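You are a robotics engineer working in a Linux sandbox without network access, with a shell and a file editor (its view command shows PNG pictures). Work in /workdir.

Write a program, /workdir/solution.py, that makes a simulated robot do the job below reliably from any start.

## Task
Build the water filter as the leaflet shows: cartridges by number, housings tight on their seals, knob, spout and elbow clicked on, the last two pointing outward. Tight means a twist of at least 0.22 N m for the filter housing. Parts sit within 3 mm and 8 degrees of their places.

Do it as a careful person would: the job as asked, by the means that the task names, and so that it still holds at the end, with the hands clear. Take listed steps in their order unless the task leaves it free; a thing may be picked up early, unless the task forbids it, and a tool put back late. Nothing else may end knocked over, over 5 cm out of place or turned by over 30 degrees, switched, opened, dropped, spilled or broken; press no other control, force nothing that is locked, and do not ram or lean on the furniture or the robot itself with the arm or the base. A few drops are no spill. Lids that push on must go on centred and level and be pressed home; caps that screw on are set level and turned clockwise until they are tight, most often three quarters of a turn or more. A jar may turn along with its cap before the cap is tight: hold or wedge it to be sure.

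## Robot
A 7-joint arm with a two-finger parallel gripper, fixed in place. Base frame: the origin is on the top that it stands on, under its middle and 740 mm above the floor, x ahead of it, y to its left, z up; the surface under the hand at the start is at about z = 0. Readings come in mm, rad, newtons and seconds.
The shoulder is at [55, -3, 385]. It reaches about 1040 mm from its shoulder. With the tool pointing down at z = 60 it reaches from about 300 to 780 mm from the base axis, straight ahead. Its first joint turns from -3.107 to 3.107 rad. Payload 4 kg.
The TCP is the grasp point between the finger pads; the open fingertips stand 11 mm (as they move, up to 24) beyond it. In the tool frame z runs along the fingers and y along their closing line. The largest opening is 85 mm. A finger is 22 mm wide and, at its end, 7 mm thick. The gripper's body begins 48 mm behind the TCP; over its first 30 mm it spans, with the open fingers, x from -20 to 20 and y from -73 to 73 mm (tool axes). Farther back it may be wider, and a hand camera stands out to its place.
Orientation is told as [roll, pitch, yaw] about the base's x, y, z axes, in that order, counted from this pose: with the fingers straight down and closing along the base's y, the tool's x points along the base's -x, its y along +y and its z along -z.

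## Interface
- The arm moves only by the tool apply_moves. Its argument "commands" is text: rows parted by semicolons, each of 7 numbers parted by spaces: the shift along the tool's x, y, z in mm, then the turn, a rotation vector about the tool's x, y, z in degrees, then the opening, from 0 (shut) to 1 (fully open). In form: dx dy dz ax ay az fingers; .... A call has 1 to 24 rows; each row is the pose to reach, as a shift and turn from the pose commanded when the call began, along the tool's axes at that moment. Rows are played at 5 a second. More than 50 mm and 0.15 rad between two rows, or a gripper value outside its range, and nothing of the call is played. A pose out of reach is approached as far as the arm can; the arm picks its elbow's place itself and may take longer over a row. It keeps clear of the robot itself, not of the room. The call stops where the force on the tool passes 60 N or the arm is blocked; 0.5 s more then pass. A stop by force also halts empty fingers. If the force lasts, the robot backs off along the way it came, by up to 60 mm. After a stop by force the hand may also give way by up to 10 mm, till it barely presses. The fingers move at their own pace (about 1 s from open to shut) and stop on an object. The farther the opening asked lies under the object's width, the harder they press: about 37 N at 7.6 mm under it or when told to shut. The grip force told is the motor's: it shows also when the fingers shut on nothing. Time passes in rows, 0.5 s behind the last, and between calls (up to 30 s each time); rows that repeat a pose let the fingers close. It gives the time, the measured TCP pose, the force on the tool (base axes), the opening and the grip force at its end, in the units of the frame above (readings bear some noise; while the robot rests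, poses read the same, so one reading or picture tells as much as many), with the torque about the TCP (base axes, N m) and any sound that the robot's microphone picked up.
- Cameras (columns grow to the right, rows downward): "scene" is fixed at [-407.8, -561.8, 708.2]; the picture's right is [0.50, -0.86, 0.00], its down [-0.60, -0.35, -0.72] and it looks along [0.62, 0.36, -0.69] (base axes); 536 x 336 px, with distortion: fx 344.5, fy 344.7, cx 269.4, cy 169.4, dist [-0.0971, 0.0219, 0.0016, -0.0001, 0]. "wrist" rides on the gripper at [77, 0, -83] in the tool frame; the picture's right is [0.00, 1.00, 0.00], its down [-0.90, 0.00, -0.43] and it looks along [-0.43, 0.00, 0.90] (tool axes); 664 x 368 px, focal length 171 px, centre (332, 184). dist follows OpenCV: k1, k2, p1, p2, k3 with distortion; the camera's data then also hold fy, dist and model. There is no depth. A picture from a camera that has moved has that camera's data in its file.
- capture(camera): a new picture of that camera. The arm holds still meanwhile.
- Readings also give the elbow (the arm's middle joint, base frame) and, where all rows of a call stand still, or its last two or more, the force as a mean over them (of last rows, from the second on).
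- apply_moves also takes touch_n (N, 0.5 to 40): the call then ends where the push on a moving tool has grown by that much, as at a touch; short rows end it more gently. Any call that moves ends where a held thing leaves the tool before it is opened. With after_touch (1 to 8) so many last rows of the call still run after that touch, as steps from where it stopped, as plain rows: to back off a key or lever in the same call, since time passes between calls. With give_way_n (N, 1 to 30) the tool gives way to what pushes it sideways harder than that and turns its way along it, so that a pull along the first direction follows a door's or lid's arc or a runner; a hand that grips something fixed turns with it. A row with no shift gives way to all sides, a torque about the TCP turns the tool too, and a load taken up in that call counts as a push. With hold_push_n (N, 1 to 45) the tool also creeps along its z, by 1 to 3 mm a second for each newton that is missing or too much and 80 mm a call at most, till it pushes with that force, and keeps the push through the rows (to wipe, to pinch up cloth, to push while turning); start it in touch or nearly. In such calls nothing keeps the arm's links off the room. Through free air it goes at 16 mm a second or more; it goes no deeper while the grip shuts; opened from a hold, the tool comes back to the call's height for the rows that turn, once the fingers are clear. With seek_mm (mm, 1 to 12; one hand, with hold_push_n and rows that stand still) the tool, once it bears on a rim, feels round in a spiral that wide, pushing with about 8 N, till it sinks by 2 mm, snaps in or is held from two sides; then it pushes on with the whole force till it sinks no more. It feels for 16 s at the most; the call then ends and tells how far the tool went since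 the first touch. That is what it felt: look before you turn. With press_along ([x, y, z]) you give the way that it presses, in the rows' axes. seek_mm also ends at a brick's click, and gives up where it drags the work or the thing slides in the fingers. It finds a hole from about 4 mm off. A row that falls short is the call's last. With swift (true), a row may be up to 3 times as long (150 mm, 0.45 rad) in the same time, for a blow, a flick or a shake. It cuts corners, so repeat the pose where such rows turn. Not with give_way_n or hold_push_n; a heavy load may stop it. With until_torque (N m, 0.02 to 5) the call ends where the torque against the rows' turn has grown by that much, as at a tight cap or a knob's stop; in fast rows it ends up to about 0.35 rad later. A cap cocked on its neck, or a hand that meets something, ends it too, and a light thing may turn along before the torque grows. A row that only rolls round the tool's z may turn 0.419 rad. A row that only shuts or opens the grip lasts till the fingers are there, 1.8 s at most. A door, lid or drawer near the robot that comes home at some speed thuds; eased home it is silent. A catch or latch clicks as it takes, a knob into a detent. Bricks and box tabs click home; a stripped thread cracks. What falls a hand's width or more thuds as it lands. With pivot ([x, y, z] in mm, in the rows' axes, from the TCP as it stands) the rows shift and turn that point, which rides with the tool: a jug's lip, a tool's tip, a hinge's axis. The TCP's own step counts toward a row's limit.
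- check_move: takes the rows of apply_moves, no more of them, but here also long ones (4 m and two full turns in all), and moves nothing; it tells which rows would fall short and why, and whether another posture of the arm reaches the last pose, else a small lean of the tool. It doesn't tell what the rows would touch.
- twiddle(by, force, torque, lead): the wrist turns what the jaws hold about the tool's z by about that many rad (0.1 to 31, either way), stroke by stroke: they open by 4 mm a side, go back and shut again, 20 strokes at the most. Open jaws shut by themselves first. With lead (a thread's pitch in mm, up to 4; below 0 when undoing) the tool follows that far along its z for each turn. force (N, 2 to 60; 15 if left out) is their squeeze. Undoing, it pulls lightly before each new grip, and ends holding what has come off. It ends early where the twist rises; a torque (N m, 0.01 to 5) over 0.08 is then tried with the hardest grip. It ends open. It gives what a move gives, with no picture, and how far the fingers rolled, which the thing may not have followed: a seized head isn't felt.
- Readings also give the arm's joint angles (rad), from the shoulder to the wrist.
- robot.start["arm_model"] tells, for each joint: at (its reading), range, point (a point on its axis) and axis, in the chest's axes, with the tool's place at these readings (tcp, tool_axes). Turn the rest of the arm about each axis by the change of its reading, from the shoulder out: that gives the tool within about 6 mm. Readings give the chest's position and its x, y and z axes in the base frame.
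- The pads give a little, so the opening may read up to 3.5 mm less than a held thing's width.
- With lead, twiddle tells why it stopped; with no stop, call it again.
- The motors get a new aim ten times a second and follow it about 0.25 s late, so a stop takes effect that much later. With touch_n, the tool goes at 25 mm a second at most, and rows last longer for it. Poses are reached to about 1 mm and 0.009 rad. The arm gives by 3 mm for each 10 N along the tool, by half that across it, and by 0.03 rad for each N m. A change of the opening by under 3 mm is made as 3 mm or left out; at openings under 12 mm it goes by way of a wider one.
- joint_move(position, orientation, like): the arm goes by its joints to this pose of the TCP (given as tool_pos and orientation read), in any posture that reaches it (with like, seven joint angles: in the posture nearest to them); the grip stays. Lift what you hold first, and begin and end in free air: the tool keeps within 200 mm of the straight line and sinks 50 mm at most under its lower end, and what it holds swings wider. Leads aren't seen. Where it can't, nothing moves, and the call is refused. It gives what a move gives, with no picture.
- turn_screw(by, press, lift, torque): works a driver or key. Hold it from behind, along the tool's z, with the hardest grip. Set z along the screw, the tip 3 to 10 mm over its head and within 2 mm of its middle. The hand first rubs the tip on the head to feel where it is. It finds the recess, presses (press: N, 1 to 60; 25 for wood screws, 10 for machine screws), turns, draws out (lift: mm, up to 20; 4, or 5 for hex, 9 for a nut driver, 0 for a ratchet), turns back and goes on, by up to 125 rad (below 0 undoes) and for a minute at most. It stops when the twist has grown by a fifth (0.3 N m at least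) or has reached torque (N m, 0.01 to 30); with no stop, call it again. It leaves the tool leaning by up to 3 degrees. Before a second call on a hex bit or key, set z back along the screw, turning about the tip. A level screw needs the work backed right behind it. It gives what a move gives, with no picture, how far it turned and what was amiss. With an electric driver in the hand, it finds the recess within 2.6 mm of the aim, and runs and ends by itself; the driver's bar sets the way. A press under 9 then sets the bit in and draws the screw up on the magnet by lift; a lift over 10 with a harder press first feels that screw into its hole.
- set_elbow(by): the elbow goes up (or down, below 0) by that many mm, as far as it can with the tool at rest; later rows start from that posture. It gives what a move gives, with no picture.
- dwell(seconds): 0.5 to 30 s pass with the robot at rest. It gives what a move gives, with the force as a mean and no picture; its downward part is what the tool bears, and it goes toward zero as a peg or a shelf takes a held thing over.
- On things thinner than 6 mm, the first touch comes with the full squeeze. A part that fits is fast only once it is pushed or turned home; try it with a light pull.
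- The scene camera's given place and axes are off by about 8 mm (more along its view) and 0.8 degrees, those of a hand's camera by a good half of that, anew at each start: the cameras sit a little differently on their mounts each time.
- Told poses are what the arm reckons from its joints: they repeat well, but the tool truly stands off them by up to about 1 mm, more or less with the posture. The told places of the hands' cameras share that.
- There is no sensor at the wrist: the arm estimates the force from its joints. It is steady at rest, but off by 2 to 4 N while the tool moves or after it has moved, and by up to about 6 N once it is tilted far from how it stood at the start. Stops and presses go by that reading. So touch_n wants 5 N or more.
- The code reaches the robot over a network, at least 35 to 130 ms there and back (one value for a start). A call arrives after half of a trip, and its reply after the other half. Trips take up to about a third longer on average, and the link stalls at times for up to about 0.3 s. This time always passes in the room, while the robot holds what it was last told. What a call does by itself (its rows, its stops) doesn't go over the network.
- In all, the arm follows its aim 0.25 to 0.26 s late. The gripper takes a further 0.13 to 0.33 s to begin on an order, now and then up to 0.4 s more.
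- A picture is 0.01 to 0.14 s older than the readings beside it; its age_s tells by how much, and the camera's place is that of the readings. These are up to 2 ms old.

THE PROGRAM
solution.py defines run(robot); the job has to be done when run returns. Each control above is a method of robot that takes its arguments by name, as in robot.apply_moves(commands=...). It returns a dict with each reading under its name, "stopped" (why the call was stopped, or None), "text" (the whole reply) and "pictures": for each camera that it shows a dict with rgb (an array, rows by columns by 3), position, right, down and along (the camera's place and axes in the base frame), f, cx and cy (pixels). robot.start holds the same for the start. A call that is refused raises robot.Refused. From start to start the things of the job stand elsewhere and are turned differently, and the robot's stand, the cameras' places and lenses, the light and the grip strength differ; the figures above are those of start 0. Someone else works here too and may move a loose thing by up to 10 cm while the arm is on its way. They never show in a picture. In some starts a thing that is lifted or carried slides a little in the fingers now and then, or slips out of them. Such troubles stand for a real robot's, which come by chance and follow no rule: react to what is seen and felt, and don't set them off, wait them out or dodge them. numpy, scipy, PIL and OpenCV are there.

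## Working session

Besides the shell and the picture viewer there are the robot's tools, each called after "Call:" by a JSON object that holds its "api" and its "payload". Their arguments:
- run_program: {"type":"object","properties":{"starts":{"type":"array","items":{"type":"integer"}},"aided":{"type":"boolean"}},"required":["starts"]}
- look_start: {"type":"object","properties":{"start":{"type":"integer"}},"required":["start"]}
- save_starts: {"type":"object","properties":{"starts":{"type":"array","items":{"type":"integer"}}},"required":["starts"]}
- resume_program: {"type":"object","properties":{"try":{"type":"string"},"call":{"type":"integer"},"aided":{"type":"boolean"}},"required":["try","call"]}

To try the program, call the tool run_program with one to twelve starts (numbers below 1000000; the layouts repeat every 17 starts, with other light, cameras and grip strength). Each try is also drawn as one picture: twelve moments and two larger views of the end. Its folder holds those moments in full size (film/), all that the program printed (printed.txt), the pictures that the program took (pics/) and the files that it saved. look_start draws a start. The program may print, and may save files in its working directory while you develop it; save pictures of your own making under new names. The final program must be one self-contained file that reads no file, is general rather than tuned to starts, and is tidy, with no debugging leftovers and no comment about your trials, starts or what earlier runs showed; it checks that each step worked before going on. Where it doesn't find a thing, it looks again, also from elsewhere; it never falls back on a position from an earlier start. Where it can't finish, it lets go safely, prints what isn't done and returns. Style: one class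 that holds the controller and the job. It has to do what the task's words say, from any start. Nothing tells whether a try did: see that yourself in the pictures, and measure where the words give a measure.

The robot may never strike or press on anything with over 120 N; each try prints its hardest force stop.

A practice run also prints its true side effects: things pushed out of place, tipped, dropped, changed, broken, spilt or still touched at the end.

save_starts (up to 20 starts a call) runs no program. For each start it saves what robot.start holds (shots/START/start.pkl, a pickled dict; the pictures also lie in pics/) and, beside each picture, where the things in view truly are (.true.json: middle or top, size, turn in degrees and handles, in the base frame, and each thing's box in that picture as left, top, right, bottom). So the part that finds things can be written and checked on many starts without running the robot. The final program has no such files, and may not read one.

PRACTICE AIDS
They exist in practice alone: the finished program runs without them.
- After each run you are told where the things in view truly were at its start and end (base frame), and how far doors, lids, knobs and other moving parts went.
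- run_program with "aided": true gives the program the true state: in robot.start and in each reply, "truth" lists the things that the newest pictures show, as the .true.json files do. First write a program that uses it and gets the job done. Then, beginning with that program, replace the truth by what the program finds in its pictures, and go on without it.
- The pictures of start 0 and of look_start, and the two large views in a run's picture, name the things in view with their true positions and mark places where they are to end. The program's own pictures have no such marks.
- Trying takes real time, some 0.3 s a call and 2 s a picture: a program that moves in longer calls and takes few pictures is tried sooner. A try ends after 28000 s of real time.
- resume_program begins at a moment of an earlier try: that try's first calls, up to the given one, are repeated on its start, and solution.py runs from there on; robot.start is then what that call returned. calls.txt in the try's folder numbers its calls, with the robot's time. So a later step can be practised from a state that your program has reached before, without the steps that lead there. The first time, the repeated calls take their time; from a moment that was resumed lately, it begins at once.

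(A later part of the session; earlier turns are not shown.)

View /workdir/v/a.png

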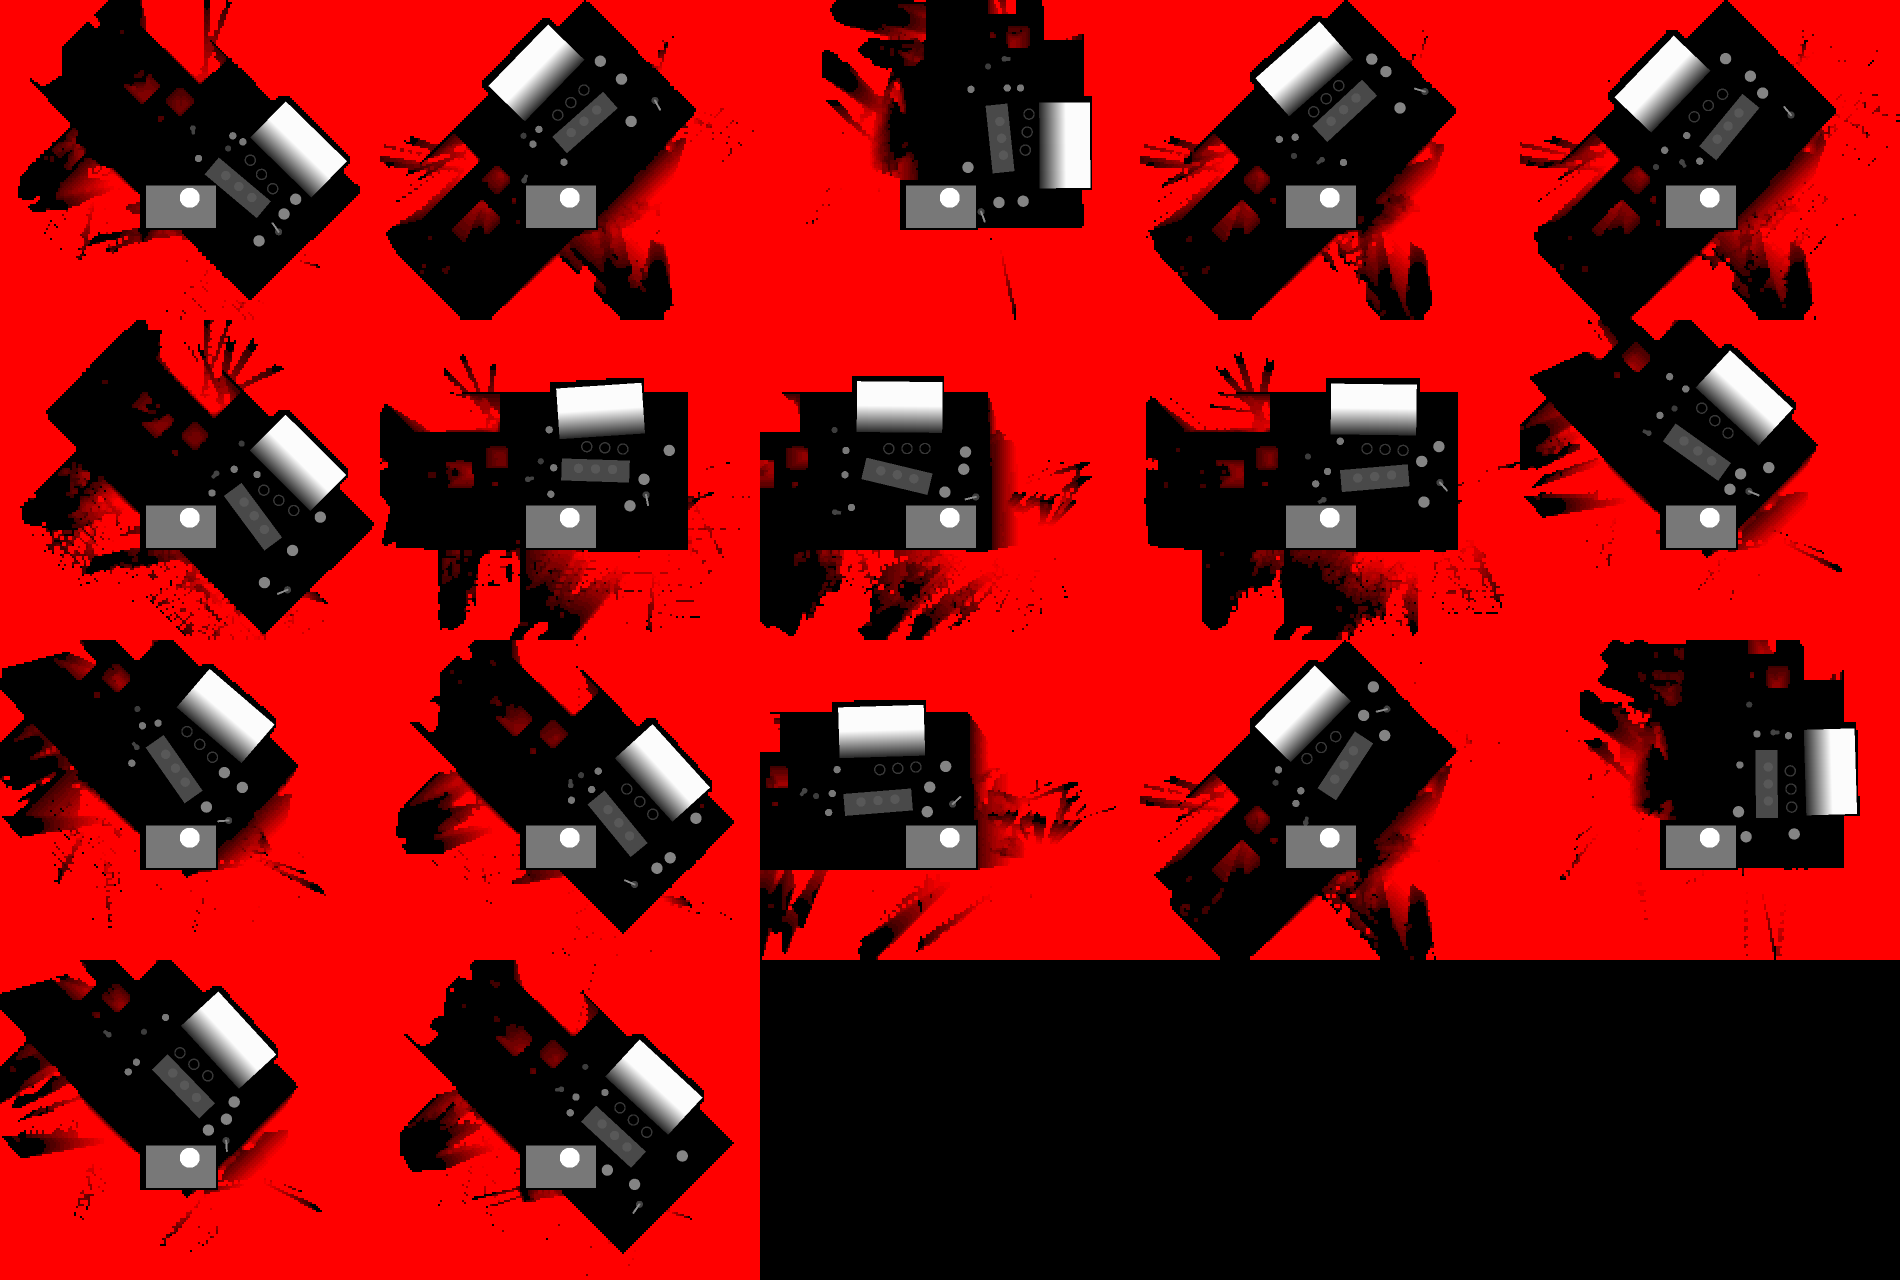

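```bash
cd /workdir && ls . src dev runs data | head -120 && cat src/a_geom.py src/b_model.py src/b_zarm.py
```

```text
.:
c1.py
data
dev
fitbase.py
lay.py
lay.txt
m2.py
mont.py
off.py
out.sh
p1.npy
pics
runs
shots
solution.py
src
start0
t1.py
t2.py
t3.py
t4.py
t5.py
t6.py
t7.py
t8.py
t9.py
v
vt.py

data:
cal.pkl
s0.pkl
s10.pkl
s11.pkl
s12.pkl
s13.pkl
s14.pkl
s15.pkl
s16.pkl
s18.pkl
s2.pkl
s3.pkl
s4.pkl
s5.pkl
s6.pkl
s7.pkl
s8.pkl
s9.pkl
worlds.pkl

dev:
e1.py
e2.py
e3.py
e4.py
e5.py
e6.py
e7.py
e8.py
lib0.py

runs:
002_start0
003_start1
004_start8
005_start1
006_start1
007_start1
008_start1
009_start1
011_start1
012_start0
012_start2
013_start10
013_start11
013_start12
013_start13
013_start18
013_start3
013_start4
013_start5
013_start6
013_start7
013_start8
013_start9
014_start14
014_start15
014_start16

src:
a_geom.py
b_model.py
b_zarm.py
c_see.py
d_find.py
e_plan.py
"""Builds the water filter with a 7-joint arm, a parallel gripper and the wrist camera.

Lengths are in mm and angles in rad. A pose is a 4 x 4 matrix in the robot's base frame.
"""
from types import SimpleNamespace as Record

import cv2
import numpy as np
from scipy import ndimage
from scipy.optimize import least_squares
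from scipy.spatial.transform import Rotation, Slerp

PI = np.pi

# ---------------------------------------------------------------------------- geometry


def wrap(angle):
    return (angle + PI) % (2 * PI) - PI


def length(vectors):
    return np.linalg.norm(vectors, axis=-1)


def unit(vectors):
    return vectors / (length(vectors)[..., None] + 1e-12)


def pose_of(shift=(0, 0, 0), turn=(0, 0, 0)):
    pose = np.eye(4)
    pose[:3, :3] = Rotation.from_rotvec(turn).as_matrix()
    pose[:3, 3] = shift
    return pose


def standing(x, y, z=0.0, yaw=0.0):
    return pose_of((x, y, z), (0, 0, yaw))


def yaw_of(pose):
    return np.arctan2(pose[..., 1, 0], pose[..., 0, 0])


def tilt_of(pose):
    return np.arccos(np.clip(pose[..., 2, 2], -1, 1))


def carried(pose, points):
    """Points given in the axes of a pose, in the axes around it."""
    return np.asarray(points, float) @ pose[:3, :3].T + pose[:3, 3]


def local(pose, points):
    """Points in the axes of a pose."""
    return (np.asarray(points, float) - pose[:3, 3]) @ pose[:3, :3]


def circle(radius, z=0.0, count=16):
    angles = np.arange(count) * 2 * PI / count
    return np.stack([radius * np.cos(angles), radius * np.sin(angles), np.full(count, z)], 1)


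def lattice(xs, ys, zs):
    return np.stack(np.meshgrid(xs, ys, zs, indexing='ij'), -1).astype(float)


def ramp(values, zero, one):
    return np.clip((values - zero) / (one - zero), 0, 1)


# ---------------------------------------------------------------------------- the kit

BASE_SIZE = np.array([340.0, 110.0, 42.0])
BASE_ROUNDING = 2.0
SOCKETS = [(-85, 8), (0, 8), (85, 8)]
KNOB_POST, ELBOW_POST, SPOUT_POST = (146, -27.3), (-145.5, 8), (146, 26)
DECK, POST_TOP, NECK_TOP, SPIGOT_TOP, REST_TOP = 42.0, 56.0, 60.0, 68.0, 16.0
LEAFLET_WIDTH, LEAFLET_HEIGHT, LEAFLET_SLOPE = 420.0, 266.0, 2.0
THREAD_PITCH = 3.0

# The leaflet's steps in their order: each part with its seat in the axes of the filter's base.
STEPS = ([('seal', standing(*socket, DECK)) for socket in SOCKETS]
         + [(kind, standing(*socket, DECK))
            for kind, socket in zip(('sediment', 'carbon', 'mineral'), SOCKETS)]
         + [('housing', standing(*socket, DECK + 5)) for socket in SOCKETS]
         + [('knob', standing(*KNOB_POST, DECK)), ('elbow', standing(*ELBOW_POST, DECK, PI)),
            ('spout', standing(*SPOUT_POST, DECK))])


def rod(colour, start, end, radius, bore=0.0):
    """A cylinder; a lone number is a height on the z axis. Glass and mirrors have no colour."""
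    start, end = (np.array((0, 0, p) if np.isscalar(p) else p, float) for p in (start, end))
    axis = unit(end - start)
    side = unit(np.cross(axis, [0, 1, 0]))
    return Record(colour=colour, start=start, end=end, radius=radius, bore=bore, axis=axis,
                  sides=np.array([side, np.cross(axis, side)]), length=length(end - start))


def cartridge_rods(colour):
    return [rod(colour, 0, 38, 17), rod(None, 38, 62, 17), rod(colour, 62, 100, 17)]


def spout_rods():
    bend = [(26 - 26 * np.cos(a), 0, 102 + 26 * np.sin(a)) for a in np.linspace(0, PI, 7)]
    return ([rod(None, 0, 29, 16.5), rod('grey', 29, 30, 16.5), rod(None, 30, 102, 4),
             rod(None, bend[-1], (52, 0, 90), 4)]
            + [rod('grey', a, b, 3.5) for a, b in zip(bend, bend[1:])])


RODS = dict(
    housing=[rod('blue', 0, 13, 27.7), rod(None, 13, 97, 25), rod('blue', 97, 113, 26.6),
             rod('blue', 113, 115, 25)],
    mineral=cartridge_rods('green'),
    carbon=cartridge_rods('black'),
    sediment=cartridge_rods('white'),
    seal=[rod('red', 0, 5, 27.3, bore=23)],
    knob=[rod('blue', 0, 24, 14), rod('blue', 24, 26, 12)],
    elbow=[rod('white', 0, 34, 13), rod('white', 34, 36, 11),
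           rod('white', (10, 0, 26), (26, 0, 26), 8), rod('blue', (26, 0, 26), (30, 0, 26), 6.5)],
    spout=spout_rods())


def skin(rods, step):
    """Points about a step apart all over the rods, and the colour at each."""
    points, colours = [], []
    for piece in rods:
        rings = [(piece.radius, t) for t in np.linspace(0, piece.length, int(piece.length / step) + 2)]
        rings += [(r, t) for r in np.arange(piece.bore, piece.radius, step) for t in (0, piece.length)]
        for radius, t in rings:
            ring = circle(radius, count=int(2 * PI * radius / step) + 3)[:, :2] @ piece.sides
            points.append(piece.start + t * piece.axis + ring)
            colours += [piece.colour] * len(ring)
    return np.vstack(points), np.array(colours, object)


def distance_to_rods(rods, points):
    """How far points lie outside the rods; below 0 inside."""
    nearest = np.inf
    for piece in rods:
        offset = points - (piece.start + piece.end) / 2
        over = np.stack([abs(offset @ piece.axis) - piece.length / 2,
                         length(offset @ piece.sides.T) - piece.radius], -1)
        nearest = np.minimum(nearest, length(np.maximum(over, 0)) + np.minimum(over.max(-1), 0))
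    return nearest


def distance_to_box(low, high, points):
    over = np.maximum(np.subtract(low, points), points - high)
    return length(np.maximum(over, 0)) + np.minimum(over.max(-1), 0)


POINTING = ('elbow', 'spout')           # their x axes must end pointing outward
HEIGHTS = {kind: skin(rods, 5)[0][:, 2].max() for kind, rods in RODS.items()}


def middle_of(kind, pose):
    return carried(pose, (0, 0, HEIGHTS[kind] / 2))


# ---------------------------------------------------------------------------- the arm

SHOULDER = np.array([60.0, 0.0, 385.0])
UPPER_ARM, FOREARM, WRIST_TO_TCP = 420.8, 314.3, 309.5
NEAREST, FARTHEST = 249.0, 724.0        # of the wrist from the shoulder
MOST_ROLL = 2.7                         # of the camera's side away from straight outward
PLATE = ((-90, -130, 0), (122, 218, 100))
CAMERA = pose_of((76.9, 0, -83.4), (0, -0.4449, 0)) @ standing(0, 0, 0, PI / 2)
FULL_GAP = 85.0
HIGH = 340.0                            # a height of the TCP that clears all on the table


def hand_pose(position, heading, lean=0.0, roll=0.0):
    """The camera stands out toward the heading, and a lean above 0 tips the wrist that way."""
    pose = pose_of(position)
    pose[:3, :3] = Rotation.from_euler('ZYX', (heading, lean, roll)).as_matrix() * [1, -1, -1]
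    return pose


def raised(pose, height):
    return pose_of((0, 0, height)) @ pose


def wrist_of(poses):
    """The wrist's place from the shoulder."""
    return poses[..., :3, 3] - WRIST_TO_TCP * poses[..., :3, 2] - SHOULDER


def to_polar(pose):
    """The wrist's bearing and radius, the TCP's height, heading less bearing, lean and roll."""
    x, y, _ = wrist_of(pose)
    heading, lean, roll = Rotation.from_matrix(pose[:3, :3] * [1, -1, -1]).as_euler('ZYX')
    bearing = np.arctan2(y, x)
    return np.array([bearing, np.hypot(x, y), pose[2, 3], wrap(heading - bearing), lean, roll])


def from_polar(polar):
    """The reverse of to_polar, with the radius brought within reach."""
    bearing, radius, height, heading, lean, roll = polar
    pose = hand_pose((0, 0, height), bearing + heading, lean, roll)
    wrist = wrist_of(pose)
    limits = np.sqrt(np.maximum(np.array([NEAREST - 3, FARTHEST + 4]) ** 2 - wrist[2] ** 2, 0))
    pose[:2, 3] = np.clip(radius, *limits) * np.array([np.cos(bearing), np.sin(bearing)]) - wrist[:2]
    return pose


def in_reach(poses):
    """Whether the arm can take each pose and rise a little way straight up from it."""
    wrist = wrist_of(poses)
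    radius, bearing = length(wrist[:, :2]), np.arctan2(wrist[:, 1], wrist[:, 0])
    good = abs(wrap(yaw_of(poses) - bearing)) < MOST_ROLL
    for rise in (0, 30, 60):
        span = np.hypot(radius, wrist[:, 2] + rise)
        bend = np.arccos(np.clip((FOREARM ** 2 + span ** 2 - UPPER_ARM ** 2) / (2 * FOREARM * span), -1, 1))
        slope = np.arctan2(wrist[:, 2] + rise, radius) - bend
        forearm = np.stack([np.cos(slope) * np.cos(bearing), np.cos(slope) * np.sin(bearing),
                            np.sin(slope)], 1)
        good &= (span > NEAREST) & (span < FARTHEST) & ((forearm * poses[:, :3, 2]).sum(1) > -0.3)
    return good


def fingertip(gap):
    """How far the fingertips stand beyond the TCP at this opening."""
    return np.interp(gap, (7, 20, 34, 52, 70, 85), (24.7, 24.5, 23.5, 21.1, 16.6, 11.4))


def hand_boxes(gap):
    """The hand as boxes (low corner, high corner) in its own axes; the pads come first."""
    tip, half = fingertip(gap), gap / 2
    finger = [((-11, half, tip - 38), (11, half + 7, tip)),
              ((-9, half + 7, tip - 38), (9, half + 12, tip - 10)),
              ((-18, half + 2, tip - 48), (18, half + 20, tip - 36)),
              ((-19, half + 2, tip - 66), (19, half + 31, tip - 48))]
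    boxes = [np.sort(np.array(box) * [1, side, 1], 0) for box in finger for side in (-1, 1)]
    return boxes + [np.array(box, float) for box in (
        ((-20, -max(58, half + 31), -100), (20, max(58, half + 31), tip - 66)),
        ((-40, -40, -170), (40, 40, -85)),
        ((40, -24, -120), (109, 24, -72)),
        ((-46, -46, -180), (76, 46, -145)),
        ((-48, -55, -340), (48, 55, -180)))]


def hand_points(gap):
    """Points on the hand's skin."""
    points = []
    for low, high in hand_boxes(gap):
        step = 8 if high[2] > -60 else 14 if high[2] > -100 else 26
        block = lattice(*[np.linspace(a, b, int((b - a) / step) + 2) for a, b in zip(low, high)])
        points.append(block[distance_to_box(low, high, block) > -0.01])
    return np.vstack(points)
```

```bash
cd /workdir && cat src/c_see.py
```

```text
# ---------------------------------------------------------------------------- pictures


def colour_gain(images):
    """Factors for red, green and blue that make white neutral and the table's green 1."""
    rgb = np.concatenate([image[:200:4, ::4].reshape(-1, 3) for image in images]) + 4.0
    warmth = np.log(rgb[:, 0] / rgb[:, 2])
    pale = rgb[(abs(warmth - 0.1) < 0.22) & (rgb.max(1) < 245)]
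    pale = pale[pale[:, 1] > np.percentile(pale[:, 1], 85)]
    white = np.median(pale / pale[:, 1:2], 0)
    wood = rgb[warmth - np.log(white[0] / white[2]) > 0.42]
    return 1 / (white * np.percentile(wood[:, 1], 60))


def colour_maps(image, gain):
    """The balanced picture, and for each colour how much (0 to 1) each pixel has of it."""
    rgb = ((image + 4.0) * gain).astype(np.float32)
    r, g, b = np.moveaxis(np.log(cv2.GaussianBlur(rgb, (0, 0), 0.6) + 0.03), 2, 0)
    red = ramp(r - 2 * g + b, 0.08, 0.3) * ramp(r - b, 0.25, 0.4)
    green = ramp(np.minimum(g - r, g - b), 0.05, 0.2)
    blue = ramp(b - r, 0.12, 0.4) * ramp(b - g, 0.0, 0.12)
    grey = ramp(r - b, 0.38, 0.2) * ramp(b - r, 0.35, 0.15) * (1 - green)
    return dict(rgb=rgb, red=red, green=green, blue=blue, grey=grey,
                wood=ramp(r - b, 0.24, 0.38) * (1 - red) * ramp(g, -1.7, -1.2),
                white=grey * ramp(b, -0.45, -0.05),
                black=ramp(r, -0.15, -0.5) * ramp(r - b, 0.5, 0.3) * (1 - green) * (1 - blue))


def make_view(picture, gap):
    """A picture with its camera's pose; `clear` is 1 where the fingers are not in the way."""
    told = pose_of(picture['position'])
    axes = np.array([picture['right'], picture['down'], picture['along']]).T
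    told[:3, :3] = Rotation.from_matrix(axes).as_matrix()
    view = Record(image=picture['rgb'], told=told, tool=told @ np.linalg.inv(CAMERA), gap=gap,
                  f=picture['f'], centre=np.array([picture['cx'], picture['cy']]) - 0.5, maps=None)
    return mounted(view, np.eye(4))


def mounted(view, mount):
    """Corrects a view for how the camera truly sits on its mount."""
    view.pose = view.told @ mount
    view.clear = np.zeros(view.image.shape[:2], np.float32)
    view.clear[1:-1, 1:-1] = 1
    for low, high in hand_boxes(view.gap)[:9]:
        corners = carried(view.tool, lattice(*zip(low, high)).reshape(-1, 3))
        cv2.fillConvexPoly(view.clear, cv2.convexHull(project(view, corners).round().astype(np.int32)), 0)
    view.clear = cv2.erode(view.clear, np.ones((5, 5)))
    return view


def unmasked(view):
    """The view with the pixels around the fingers."""
    return Record(**{**vars(view), 'clear': np.ones_like(view.clear)})


def project(view, points, pose=None):
    q = local(view.pose if pose is None else pose, points)
    pixels = q[..., :2] / np.maximum(q[..., 2:], 1.0) * view.f + view.centre
    return np.where(q[..., 2:] > 1, np.clip(pixels, -5000, 5000), -5000)


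def sample(image, pixels):
    """An image's values at any array of pixels, 0 outside it."""
    flat = pixels.reshape(-1, 2).astype(np.float32)
    grid = np.resize(flat, (len(flat) // 512 + 1, 512, 2))
    values = cv2.remap(image, grid, None, cv2.INTER_LINEAR).reshape((-1,) + image.shape[2:])
    return values[:len(flat)].reshape(pixels.shape[:-1] + image.shape[2:])


def seen(views, points, *colours):
    """For each colour, its mean over the views at these points; steep, near views count most."""
    total, sums = 1e-3, [0.0] * len(colours)
    for view in views:
        pixels = project(view, points)
        way = view.pose[:3, 3] - points
        weight = sample(view.clear, pixels) * (way[..., 2] / length(way)) ** 3 * 400 / length(way)
        total = total + weight
        sums = [s + weight * sample(view.maps[c], pixels) for s, c in zip(sums, colours)]
    return [s / np.maximum(total, 0.3) for s in sums]


def find_edges(view, pixels, normals, colour, reach):
    """Where, within reach along the outward normals, the colour ends; and which were found."""
    steps = np.arange(-reach - 2.5, reach + 2.51, 0.5)
    path = pixels[:, None] + normals[:, None] * steps[:, None]
    slope = length(ndimage.gaussian_filter1d(sample(view.maps['rgb'], path), 1.3, 1, 1))
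    share = sample(view.maps[colour], path)
    before, at, after = slope[:, 3:-5], slope[:, 4:-4], slope[:, 5:-3]
    fall = (share[:, :-8] - share[:, 8:]) * (at >= before) * (at >= after)
    rows = np.arange(len(pixels))
    best = np.argmax(fall * np.sqrt(at), 1)
    before, at, after = before[rows, best], at[rows, best], after[rows, best]
    offset = steps[best + 4] + 0.25 * (before - after) / np.minimum(before - 2 * at + after, -1e-9)
    found = pixels + normals * np.clip(offset, -reach - 1, reach + 1)[:, None]
    return found, (fall[rows, best] > 0.3) & (sample(view.clear, found) > 0.99)


def match_outline(view, outline, reach):
    """Pairs an outline, pieces of (colour, points, tangents, inner point), with a view's edges."""
    pairs, count = [np.zeros((0, 7))], 0
    for colour, points, tangents, inner in outline:
        pixels = project(view, points)
        normals = unit((project(view, points + 0.1 * tangents) - pixels)[:, ::-1] * [1, -1])
        normals *= np.sign(((pixels - project(view, inner)) * normals).sum(1))[:, None]
        shown = sample(view.clear, pixels) > 0.99
        if shown.any():
            found, good = find_edges(view, pixels[shown], normals[shown], colour, reach)
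            pairs.append(np.hstack([points[shown], found, normals[shown]])[good])
            count += shown.sum()
    pairs = np.vstack(pairs)
    return Record(view=view, points=pairs[:, :3], pixels=pairs[:, 3:5], normals=pairs[:, 5:],
                  count=count)


def misses(matches, motion, mount=None):
    """How many pixels each matched point lies off its edge after a motion of the thing."""
    return np.concatenate([
        ((project(m.view, carried(motion, m.points), None if mount is None else m.view.told @ mount)
          - m.pixels) * m.normals).sum(1) for m in matches])


def base_outline(pose, view):
    """The rounded upper edges of the base where they stand out against what is behind."""
    eye, pieces = local(pose, view.pose[:3, 3]), []
    core = BASE_SIZE * [0.5, 0.5, 1] - BASE_ROUNDING
    for axis, count in ((0, 28), (1, 56)):
        along = np.eye(3)[1 - axis]
        for out in (np.eye(3)[axis], -np.eye(3)[axis]):
            middle = (out + [0, 0, 1]) * core
            if (eye - middle) @ out < 0:
                normal = unit(np.cross(along, eye - middle))
                middle = middle + BASE_ROUNDING * normal * np.sign(normal @ out)
                points = middle + np.linspace(-1, 1, count)[:, None] * along * (core - 5)
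                pieces.append(('white', carried(pose, points), pose[:3, 1 - axis],
                               carried(pose, middle - 10 * out)))
    return pieces


def pad_outline(view):
    """The inner edges of the fully open pads, along their ends and their far sides."""
    tool, pieces = view.told @ np.linalg.inv(CAMERA), []
    for y in (-42.7, 42.7):
        for ends in (((-7, y, 10), (4, y, 10)), ((-11, y, 4), (-11, y, -14))):
            points = carried(tool, np.linspace(*ends, 3))
            pieces.append(('black', points, points[1] - points[0], carried(tool, (0, y, -8))))
    return pieces


def search_white(views, height, area, half, yaws, zones):
    """The best (score, pose) of a flat pattern; zones gives its white and its other points."""
    step = 4
    grid = carried(area, lattice(*[np.arange(-h, h + 1, step) for h in half], [height])[:, :, 0])
    white = seen(views, grid, 'white')[0].astype(np.float32)
    patch = lattice(*[np.arange(-240, 241, step)] * 2, [0])[:, :, 0]
    guesses = []
    for yaw in yaws:
        inside, around = zones(*local(standing(0, 0, 0, yaw), patch).transpose(2, 0, 1)[:2])
        score = cv2.filter2D(white, -1, inside / inside.sum() - around / around.sum())
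        guesses.append((score.max(), *grid.reshape(-1, 3)[score.argmax(), :2], yaw))
    score, x, y, yaw = max(guesses)
    return score, standing(x, y, 0, yaw + yaw_of(area))


def search_base(views):
    """The rough pose of the white slab with three blue spigots, or None."""
    def zones(x, y):
        beyond = np.maximum(abs(x) - BASE_SIZE[0] / 2, abs(y) - BASE_SIZE[1] / 2)
        return (beyond < 0) & (beyond > -25), (beyond > 0) & (beyond < 25)

    score, pose = search_white(views, BASE_SIZE[2], standing(250, 0), (650, 850),
                               np.arange(0, PI, 0.05), zones)
    spigots = np.vstack([circle(3, 62, 6) + (*socket, 0) for socket in SOCKETS])
    poses = [pose, pose @ standing(0, 0, 0, PI)]
    blue = [seen(views, carried(pose, spigots), 'blue')[0].mean() for pose in poses]
    DBG('base', score, blue)
    return poses[np.argmax(blue)] if score > 0.45 and abs(blue[0] - blue[1]) > 0.08 else None


def search_leaflet(views, base):
    """The middle of the leaflet's foot edge behind the base, with y toward its back, or None."""
    def zones(x, y):
        beyond = np.maximum(abs(x) - LEAFLET_WIDTH / 2, -y)
        return (beyond < 0) & (beyond > -20) & (y < 70), (beyond > 0) & (beyond < 20) & (y < 70)

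    score, pose = search_white(views, 0, base @ standing(0, 260), (460, 220),
                               np.arange(-0.7, 0.7, 0.025), zones)
    DBG('leaflet', score)
    return pose if score > 0.45 else None


def calibrate(views, base):
    """The camera's true seat on its mount and the base's pose, from the base's and pads' edges."""
    mount, values = np.eye(4), np.zeros(9)
    spread = np.array([50, 50, 0.5, 15, 15, 15, 0.025, 0.025, 0.025])

    def unpack(v):
        return base @ standing(v[0], v[1], 0, v[2]), pose_of(v[3:6], v[6:])

    def errors(v):
        new_pose, new_mount = unpack(v)
        return np.r_[misses(matches, new_pose @ np.linalg.inv(pose), new_mount),
                     misses(pads, np.eye(4), new_mount), v / spread]

    pose = base
    for reach in (12, 8, 4, 2, 1.5):
        matches = [match_outline(view, base_outline(pose, view), reach) for view in views]
        pads = [match_outline(unmasked(view), pad_outline(view) if reach < 3 else [], reach)
                for view in views]
        result = least_squares(errors, values, loss='cauchy', f_scale=reach / 5, x_scale=spread)
        values = result.x
        pose, mount = unpack(values)
        views = [mounted(view, mount) for view in views]
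    support = (abs(result.fun[:-9]) < 1).sum() / max(1, sum(m.count for m in matches + pads))
    DBG(values[3:6], np.degrees(values[6:]), support, np.median(abs(result.fun)))
    return mount, pose, support
```

```bash
cd /workdir && cat src/d_find.py src/e_plan.py
```

```text
def part_outline(kind, pose, view):
    """The coloured stretches of a part's silhouette."""
    eye, ring = local(pose, view.pose[:3, 3]), circle(1, count=32)[:, :2]
    hulls = []
    for piece in RODS[kind]:
        rims = [end + piece.radius * ring @ piece.sides for end in (piece.start, piece.end)]
        pixels = project(view, carried(pose, np.vstack(rims))).astype(np.float32)
        hulls.append(cv2.convexHull(pixels))
    pieces = []
    for piece, own in zip(RODS[kind], hulls):
        if piece.colour is None:
            continue
        points, tangents = [], []
        outward = circle(1, count=int(piece.radius * 3))[:, :2] @ piece.sides
        for end, facing in ((piece.start, -piece.axis), (piece.end, piece.axis)):
            edge = outward[(outward @ (eye - end) > piece.radius) != (facing @ (eye - end) > 0)]
            points += list(end + piece.radius * edge)
            tangents += list(np.cross(edge, piece.axis))
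        across = piece.sides @ (eye - piece.start)
        if length(across) > piece.radius:
            seen_length = piece.length * length(across) / length(eye - piece.start)
            for sign in (-1, 1):
                angle = np.arctan2(*across[::-1]) + sign * np.arccos(piece.radius / length(across))
                flank = piece.start + piece.radius * np.array([np.cos(angle), np.sin(angle)]) @ piece.sides
                for t in np.linspace(0, piece.length, int(seen_length / 2) + 2)[1:-1]:
                    points.append(flank + t * piece.axis)
                    tangents.append(piece.axis)
        if points:
            points = carried(pose, points)
            outer = [all(cv2.pointPolygonTest(hull, tuple(pixel), True) < 0.05
                         for hull in hulls if hull is not own) for pixel in project(view, points)]
            pieces.append((piece.colour, points[outer], np.array(tangents)[outer] @ pose[:3, :3].T,
                           carried(pose, (piece.start + piece.end) / 2)))
    return pieces


def fit(views, kind, pose, spread, reaches=(5, 2.5, 1.5), frame=None):
    """Moves a thing until its outline lies on the views' edges.

    spread tells how far it may shift along and turn about the axes of frame (upright axes
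    through the thing if left out). Gives the pose and the share of the outline that was found.
    """
    frame = pose_of(pose[:3, 3]) if frame is None else frame
    spread = np.r_[spread, 0.4]
    free = np.flatnonzero(spread)
    start, values = np.linalg.inv(frame) @ pose, np.zeros(len(free))

    def unpack(v):
        full = np.zeros(7)
        full[free] = v * spread[free]
        return frame @ pose_of(full[:3], full[3:6]) @ start, full[6]

    def errors(v):
        new_pose, blur = unpack(v)
        return np.r_[misses(matches, new_pose @ np.linalg.inv(pose)) + blur, v * 0.7]

    for reach in reaches:
        matches = [match_outline(view, base_outline(pose, view) if kind == 'base'
                                 else part_outline(kind, pose, view), reach) for view in views]
        result = least_squares(errors, values, loss='soft_l1', f_scale=reach / 5, xtol=1e-4)
        values = result.x
        pose = unpack(values)[0]
    return pose, (abs(result.fun[:-len(free)]) < 1).sum() / max(20, sum(m.count for m in matches))


def top_view_probes(kind, rest):
    """Points on and just beside a resting part as seen from above: (point, colour, weight)."""
    points, colours = skin(RODS[kind], 1.0)
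    points = carried(rest, points)
    corner = points[:, :2].min(0) - 12
    cells = ((points[:, :2] - corner) / 2).round().astype(int)
    top = np.full(cells.max(0) + 7, -1)
    order = np.argsort(points[:, 2])
    top[tuple(cells[order].T)] = order
    gap, nearest = ndimage.distance_transform_edt(top < 0, return_indices=True)
    depth = ndimage.distance_transform_edt(top >= 0)
    top = top[tuple(nearest)]
    probes = []
    for zone, sign in (((depth > 1) & (depth < 4), 1), ((gap > 1) & (gap < 4), -1)):
        spots = np.argwhere(zone & colours[top].astype(bool))
        spots = spots[np.argsort(np.arange(len(spots)) * 0.618 % 1)[:48]]
        probes += [((*(corner + 2 * spot), points[top[tuple(spot)], 2]), colours[top[tuple(spot)]],
                    sign / len(spots)) for spot in spots]
    return probes


def search_part(views, kind, rest, area, half, count, turns):
    """The likeliest poses, as (score, pose), of a part that rests so within half around area."""
    step, layer, rim = 2, 7, 70
    grid = carried(area, lattice(*[np.arange(-h, h + 1, step) for h in half], [0])[:, :, 0])
    probes, layers = top_view_probes(kind, rest), {}
    for point, colour, _ in probes:
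        level = round(point[2] / layer)
        if (level, colour) not in layers:
            share = seen(views, grid + (0, 0, level * layer), colour)[0]
            layers[level, colour] = np.pad(share.astype(np.float32), rim, 'edge')
    best, best_yaw = np.full(grid.shape[:2], -1.0), np.zeros(grid.shape[:2])
    for yaw in np.arange(turns) * 2 * PI / turns:
        cells = carried(standing(0, 0, 0, yaw), [probe[0] for probe in probes])[:, :2] / step + rim
        score = sum(weight * layers[round(point[2] / layer), colour][i:i + len(grid), j:j + len(grid[0])]
                    for (point, colour, weight), (i, j) in zip(probes, cells.round().astype(int)))
        best_yaw[score > best] = yaw
        best = np.maximum(best, score)
    found = []
    for _ in range(count):
        peak = np.unravel_index(best.argmax(), best.shape)
        found.append((best[peak], standing(*grid[peak], best_yaw[peak] + yaw_of(area)) @ rest))
        best[length(grid - grid[peak]) < 25] = -1
    return found


def nearest_views(views, point, count=5):
    showing = [view for view in views if sample(view.clear, project(view, point)) > 0]
    return sorted(showing, key=lambda view: length(view.pose[:3, 3] - point))[:count]


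def is_taken(world, kind, pose):
    """Whether a part at this pose would lie inside something known."""
    points = carried(pose, skin(RODS[kind], 6)[0])
    if (points[:, 2] < fixed_heights(world, points) - 6).mean() > 0.2:
        return True
    return any(distance_to_rods(RODS[other.kind], local(other.pose, points)).min() < -2.2
               for other in world.parts if (kind == 'seal') == (other.kind == 'seal'))


def find_parts(views, world, kind, count, rests):
    """Adds to the world up to count parts of a kind that the views show resting in these ways."""
    guesses = []
    for rest in rests:
        turns = 36 if kind in POINTING or 0.1 < tilt_of(rest) < 3 else 1
        for score, pose in search_part(views, kind, rest, world.base @ standing(-40, 20), (540, 330),
                                       count + 7, turns):
            near = nearest_views(views, middle_of(kind, pose))
            if score > 0.2 and near and not is_taken(world, kind, pose):
                pose, support = fit(near, kind, pose, (8, 8, 0, 0, 0, 0.3 * (turns > 1)), (3, 1.5))
                guesses.append((score + support, pose))
    found = 0
    for merit, pose in sorted(guesses, key=lambda guess: -guess[0]):
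        if merit > 0.7 and not is_taken(world, kind, pose):
            DBG('guess', kind, merit, pose[:3, 3], found < count)
            if found < count:
                world.parts.append(Record(kind=kind, pose=pose, seat=None))
                found += 1
    return found


def find_clutter(views, world):
    """Heights of whatever else may stand about: columns where no view sees the table."""
    grid = MAP_POINTS[2::4, 2::4]
    heights = np.zeros(grid.shape[:2], np.float32)
    known = cv2.dilate(known_heights(world), np.ones((17, 17)))[2::4, 2::4]
    rising = known == 0
    for z in np.arange(10, LEAFLET_HEIGHT, 20):
        rising[rising] = seen(views, grid[rising] + (0, 0, z), 'wood')[0] < 0.12
        heights[rising] = z + 20
    heights = cv2.morphologyEx(heights, cv2.MORPH_OPEN, np.ones((2, 2)))
    return cv2.resize(heights, None, fx=4, fy=4, interpolation=cv2.INTER_NEAREST)


# ---------------------------------------------------------------------------- planning

MAP_CORNER, MAP_STEP = np.array([-550.0, -950.0]), 2.5
MAP_POINTS = lattice(*[corner + MAP_STEP * np.arange(n) for corner, n in zip(MAP_CORNER, (640, 760))],
                     [0])[:, :, 0]
MARGINS = {2.5: 300.0, 5.0: 2.5, 10.0: 0.8, 15.0: 0.35, 25.0: 0.12}    # and the cost of entering each
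TOO_DEAR = 100.0

# Where the pads close on each part: the point, the part's width there, how far the fingertips
# reach past the point, the opening on the way in, and the turns of the hand about the part's axis.
ALL_ROUND = np.arange(0, 2 * PI, PI / 18)
CARTRIDGE_GRIP = Record(points=[(0, 0, 86)], width=34, bite=19, gap=52, turns=ALL_ROUND)
GRIPS = dict(
    sediment=CARTRIDGE_GRIP, carbon=CARTRIDGE_GRIP, mineral=CARTRIDGE_GRIP,
    seal=Record(points=[(0, 24.6, 2), (0, -24.6, 2)], width=6, bite=2, gap=18, turns=ALL_ROUND),
    housing=Record(points=[(0, 0, 106)], width=55, bite=13, gap=70, turns=ALL_ROUND),
    knob=Record(points=[(0, 0, 16)], width=28, bite=11, gap=42, turns=ALL_ROUND),
    elbow=Record(points=[(0, 0, 22)], width=26, bite=14, gap=40,
                 turns=np.add.outer([0, PI], [0, -0.25, 0.25]).ravel()),
    spout=Record(points=[(3, 0, 106)], width=8, bite=19, gap=28, turns=np.array([0, PI])))


def fixed_heights(world, points):
    """The top of the filter's base, the leaflet or the robot's stand under each point."""
    flat = points * [1, 1, 0]
    heights = np.where(distance_to_box(*PLATE, flat) <= 0, PLATE[1][2], 0.0)
    heights[length(flat[..., :2] - SHOULDER[:2]) < 50] = 500
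    on_base = local(world.base, flat)[..., :2]
    heights[(abs(on_base) < BASE_SIZE[:2] / 2).all(-1)] = DECK
    if world.leaflet is not None:
        x, y = np.moveaxis(local(world.leaflet, flat), -1, 0)[:2]
        sheet = (abs(x) < LEAFLET_WIDTH / 2 + 4) & (y > -4) & (y < 250)
        heights[sheet] = np.minimum((y[sheet] + 4) * LEAFLET_SLOPE, LEAFLET_HEIGHT)
    return heights


def cells_of(points):
    cells = ((points[..., :2] - MAP_CORNER) / MAP_STEP).round().astype(int)
    return tuple(np.moveaxis(np.clip(cells, 0, np.array(MAP_POINTS.shape[:2]) - 1), -1, 0))


def known_heights(world, without=None):
    """A map of the tops of all known things but one."""
    heights = fixed_heights(world, MAP_POINTS).astype(np.float32)
    shapes = [(RODS[part.kind], part.pose) for part in world.parts if part is not without]
    if without is None or without.kind != 'seal':
        necks = [rod(None, (*socket, DECK), (*socket, NECK_TOP), 22) for socket in SOCKETS]
        shapes.append((necks, world.base))
    for rods, pose in shapes:
        points = carried(pose, skin(rods, 1.7)[0])
        np.maximum.at(heights, cells_of(points), points[:, 2])
    return heights


def ground_of(world, without=None):
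    """The height maps that the hand has to stay above: known things by margin, and clutter."""
    def widened(heights, margin):
        size = 2 * round(margin / MAP_STEP) + 1
        return cv2.dilate(heights, cv2.getStructuringElement(cv2.MORPH_ELLIPSE, (size, size)))

    heights = known_heights(world, without)
    return Record(known={margin: widened(heights, margin) for margin in MARGINS},
                  clutter=widened(world.clutter, 10))


def swept(poses, points):
    return np.einsum('nij,kj->nki', poses[:, :3, :3], points) + poses[:, None, :3, 3]


def pose_costs(ground, poses, gap):
    """How awkward each pose of the hand is; TOO_DEAR or more where it cannot be taken."""
    costs = np.full(len(poses), 10 * TOO_DEAR)
    good = in_reach(poses) & (poses[:, 2, 2] < -0.45)
    poses, shape = poses[good], hand_points(gap)
    points = swept(poses, shape)
    cells, wrist = cells_of(points), wrist_of(poses)
    roll = wrap(yaw_of(poses) - np.arctan2(wrist[:, 1], wrist[:, 0]))
    cost = ((PI - tilt_of(poses)) / 0.2) ** 1.5 + 0.15 * roll ** 2 + ramp(length(wrist), 300, NEAREST)
    behind_tips = ramp(fingertip(gap) - shape[:, 2], 5, 40)
    for margin, price in MARGINS.items():
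        inside = points[..., 2] - margin * behind_tips < ground.known[margin][cells] - 0.01
        cost = cost + price * np.sqrt(inside.sum(1))
    cost += 0.5 * np.sqrt(np.minimum((points[..., 2] < ground.clutter[cells] - 0.01).sum(1), 150))
    costs[good] = cost
    return costs


def grasps_of(kind, lean, point):
    """Poses of the hand in a part's axes, one for each of its turns."""
    grip = GRIPS[kind]
    floor = 0 if kind == 'seal' else 4
    lift = max(0, floor + grip.bite * np.cos(lean) + 11 * abs(np.sin(lean)) - point[2])
    hand = hand_pose((0, 0, lift), 0, lean) @ pose_of((0, 0, grip.bite - fingertip(grip.width)))
    turns = np.array([standing(0, 0, 0, turn) for turn in grip.turns])
    return pose_of(point) @ turns @ hand if kind in POINTING else turns @ pose_of(point) @ hand


def plan_carry(ground, kind, start, goals):
    """The cheapest way to take a part from one pose to one of the goals: cost, grasp and goal."""
    grip, best = GRIPS[kind], Record(cost=np.inf)
    leans = (0, 3, 6, 9, 12) if kind == 'seal' else (0, 6, 12, 18, 24, 30, 36, 42, 50)
    for lean in np.radians(sorted({side * lean for lean in leans for side in (-1, 1)}, key=abs)):
        if (abs(lean) / 0.2) ** 1.5 > best.cost:
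            break
        for point in grip.points:
            grasps = grasps_of(kind, lean, point)
            picks = pose_costs(ground, start @ grasps, grip.gap) + (kind == 'seal') * 60 * abs(lean)
            for goal in goals if picks.min() < TOO_DEAR else []:
                puts = pose_costs(ground, goal @ grasps, grip.gap)
                first, last = ((picks + puts).argmin(),) * 2 if kind in POINTING else (
                    picks.argmin(), puts.argmin())
                if picks[first] + puts[last] < best.cost:
                    best = Record(cost=picks[first] + puts[last], grasp=grasps[first],
                                  goal=goal @ standing(0, 0, 0, grip.turns[last] - grip.turns[first]))
    return best


def spaced(poses, stride):
    """Rows along a finely sampled path: about stride mm each, shorter toward both ends."""
    turns = Rotation.from_matrix(poses[:, :3, :3])
    strides = np.maximum(length(np.diff(poses[:, :3, 3], axis=0)) / stride,
                         (turns[:-1].inv() * turns[1:]).magnitude() / 0.13)
    along = np.r_[0, np.cumsum(strides + 1e-9)]
    count = int(np.ceil(along[-1] + 1.8))
    pace = np.minimum(1, 0.37 * np.minimum(np.arange(1, count + 1), np.arange(count, 0, -1)))
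    stops = np.minimum(np.cumsum(pace) / pace.sum(), 1) * along[-1]
    places = np.transpose([np.interp(stops, along, poses[:, axis, 3]) for axis in range(3)])
    return [pose_of(place, turn) for place, turn in zip(places, Slerp(along, turns)(stops).as_rotvec())]


def arch(start, goal, height):
    """A path up to a height, round the robot at a distance from it, and down to the goal."""
    first, last = to_polar(start), to_polar(goal)
    corners = np.array([first, first, first, last, last, last])
    corners[1:5, 2] = height
    if abs(first - last)[[0, 3]].max() > 0.4:
        corners[2:4, 1] = np.maximum(corners[2:4, 1], 340)
    legs = [np.linspace(a, b, 2 + int(abs((b - a) * [400, 1, 1, 150, 300, 300]).max() / 10))
            for a, b in zip(corners, corners[1:])]
    return np.array([start] + [from_polar(polar) for polar in np.vstack(legs)[1:-1]] + [goal])


def route(ground, start, goal, shape):
    """The lowest arch that keeps these points of the hand and its load clear."""
    for height in np.arange(max(start[2, 3], goal[2, 3]), 480, 15):
        path = arch(start, goal, height)
        points = swept(path[path[:, 2, 3] > height - 0.01], shape)
        cells = cells_of(points)
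        tops = np.maximum(ground.known[15.0][cells], ground.clutter[cells])
        if (points[..., 2] > np.minimum(tops, LEAFLET_HEIGHT) + 18).all():
            break
    return path
```

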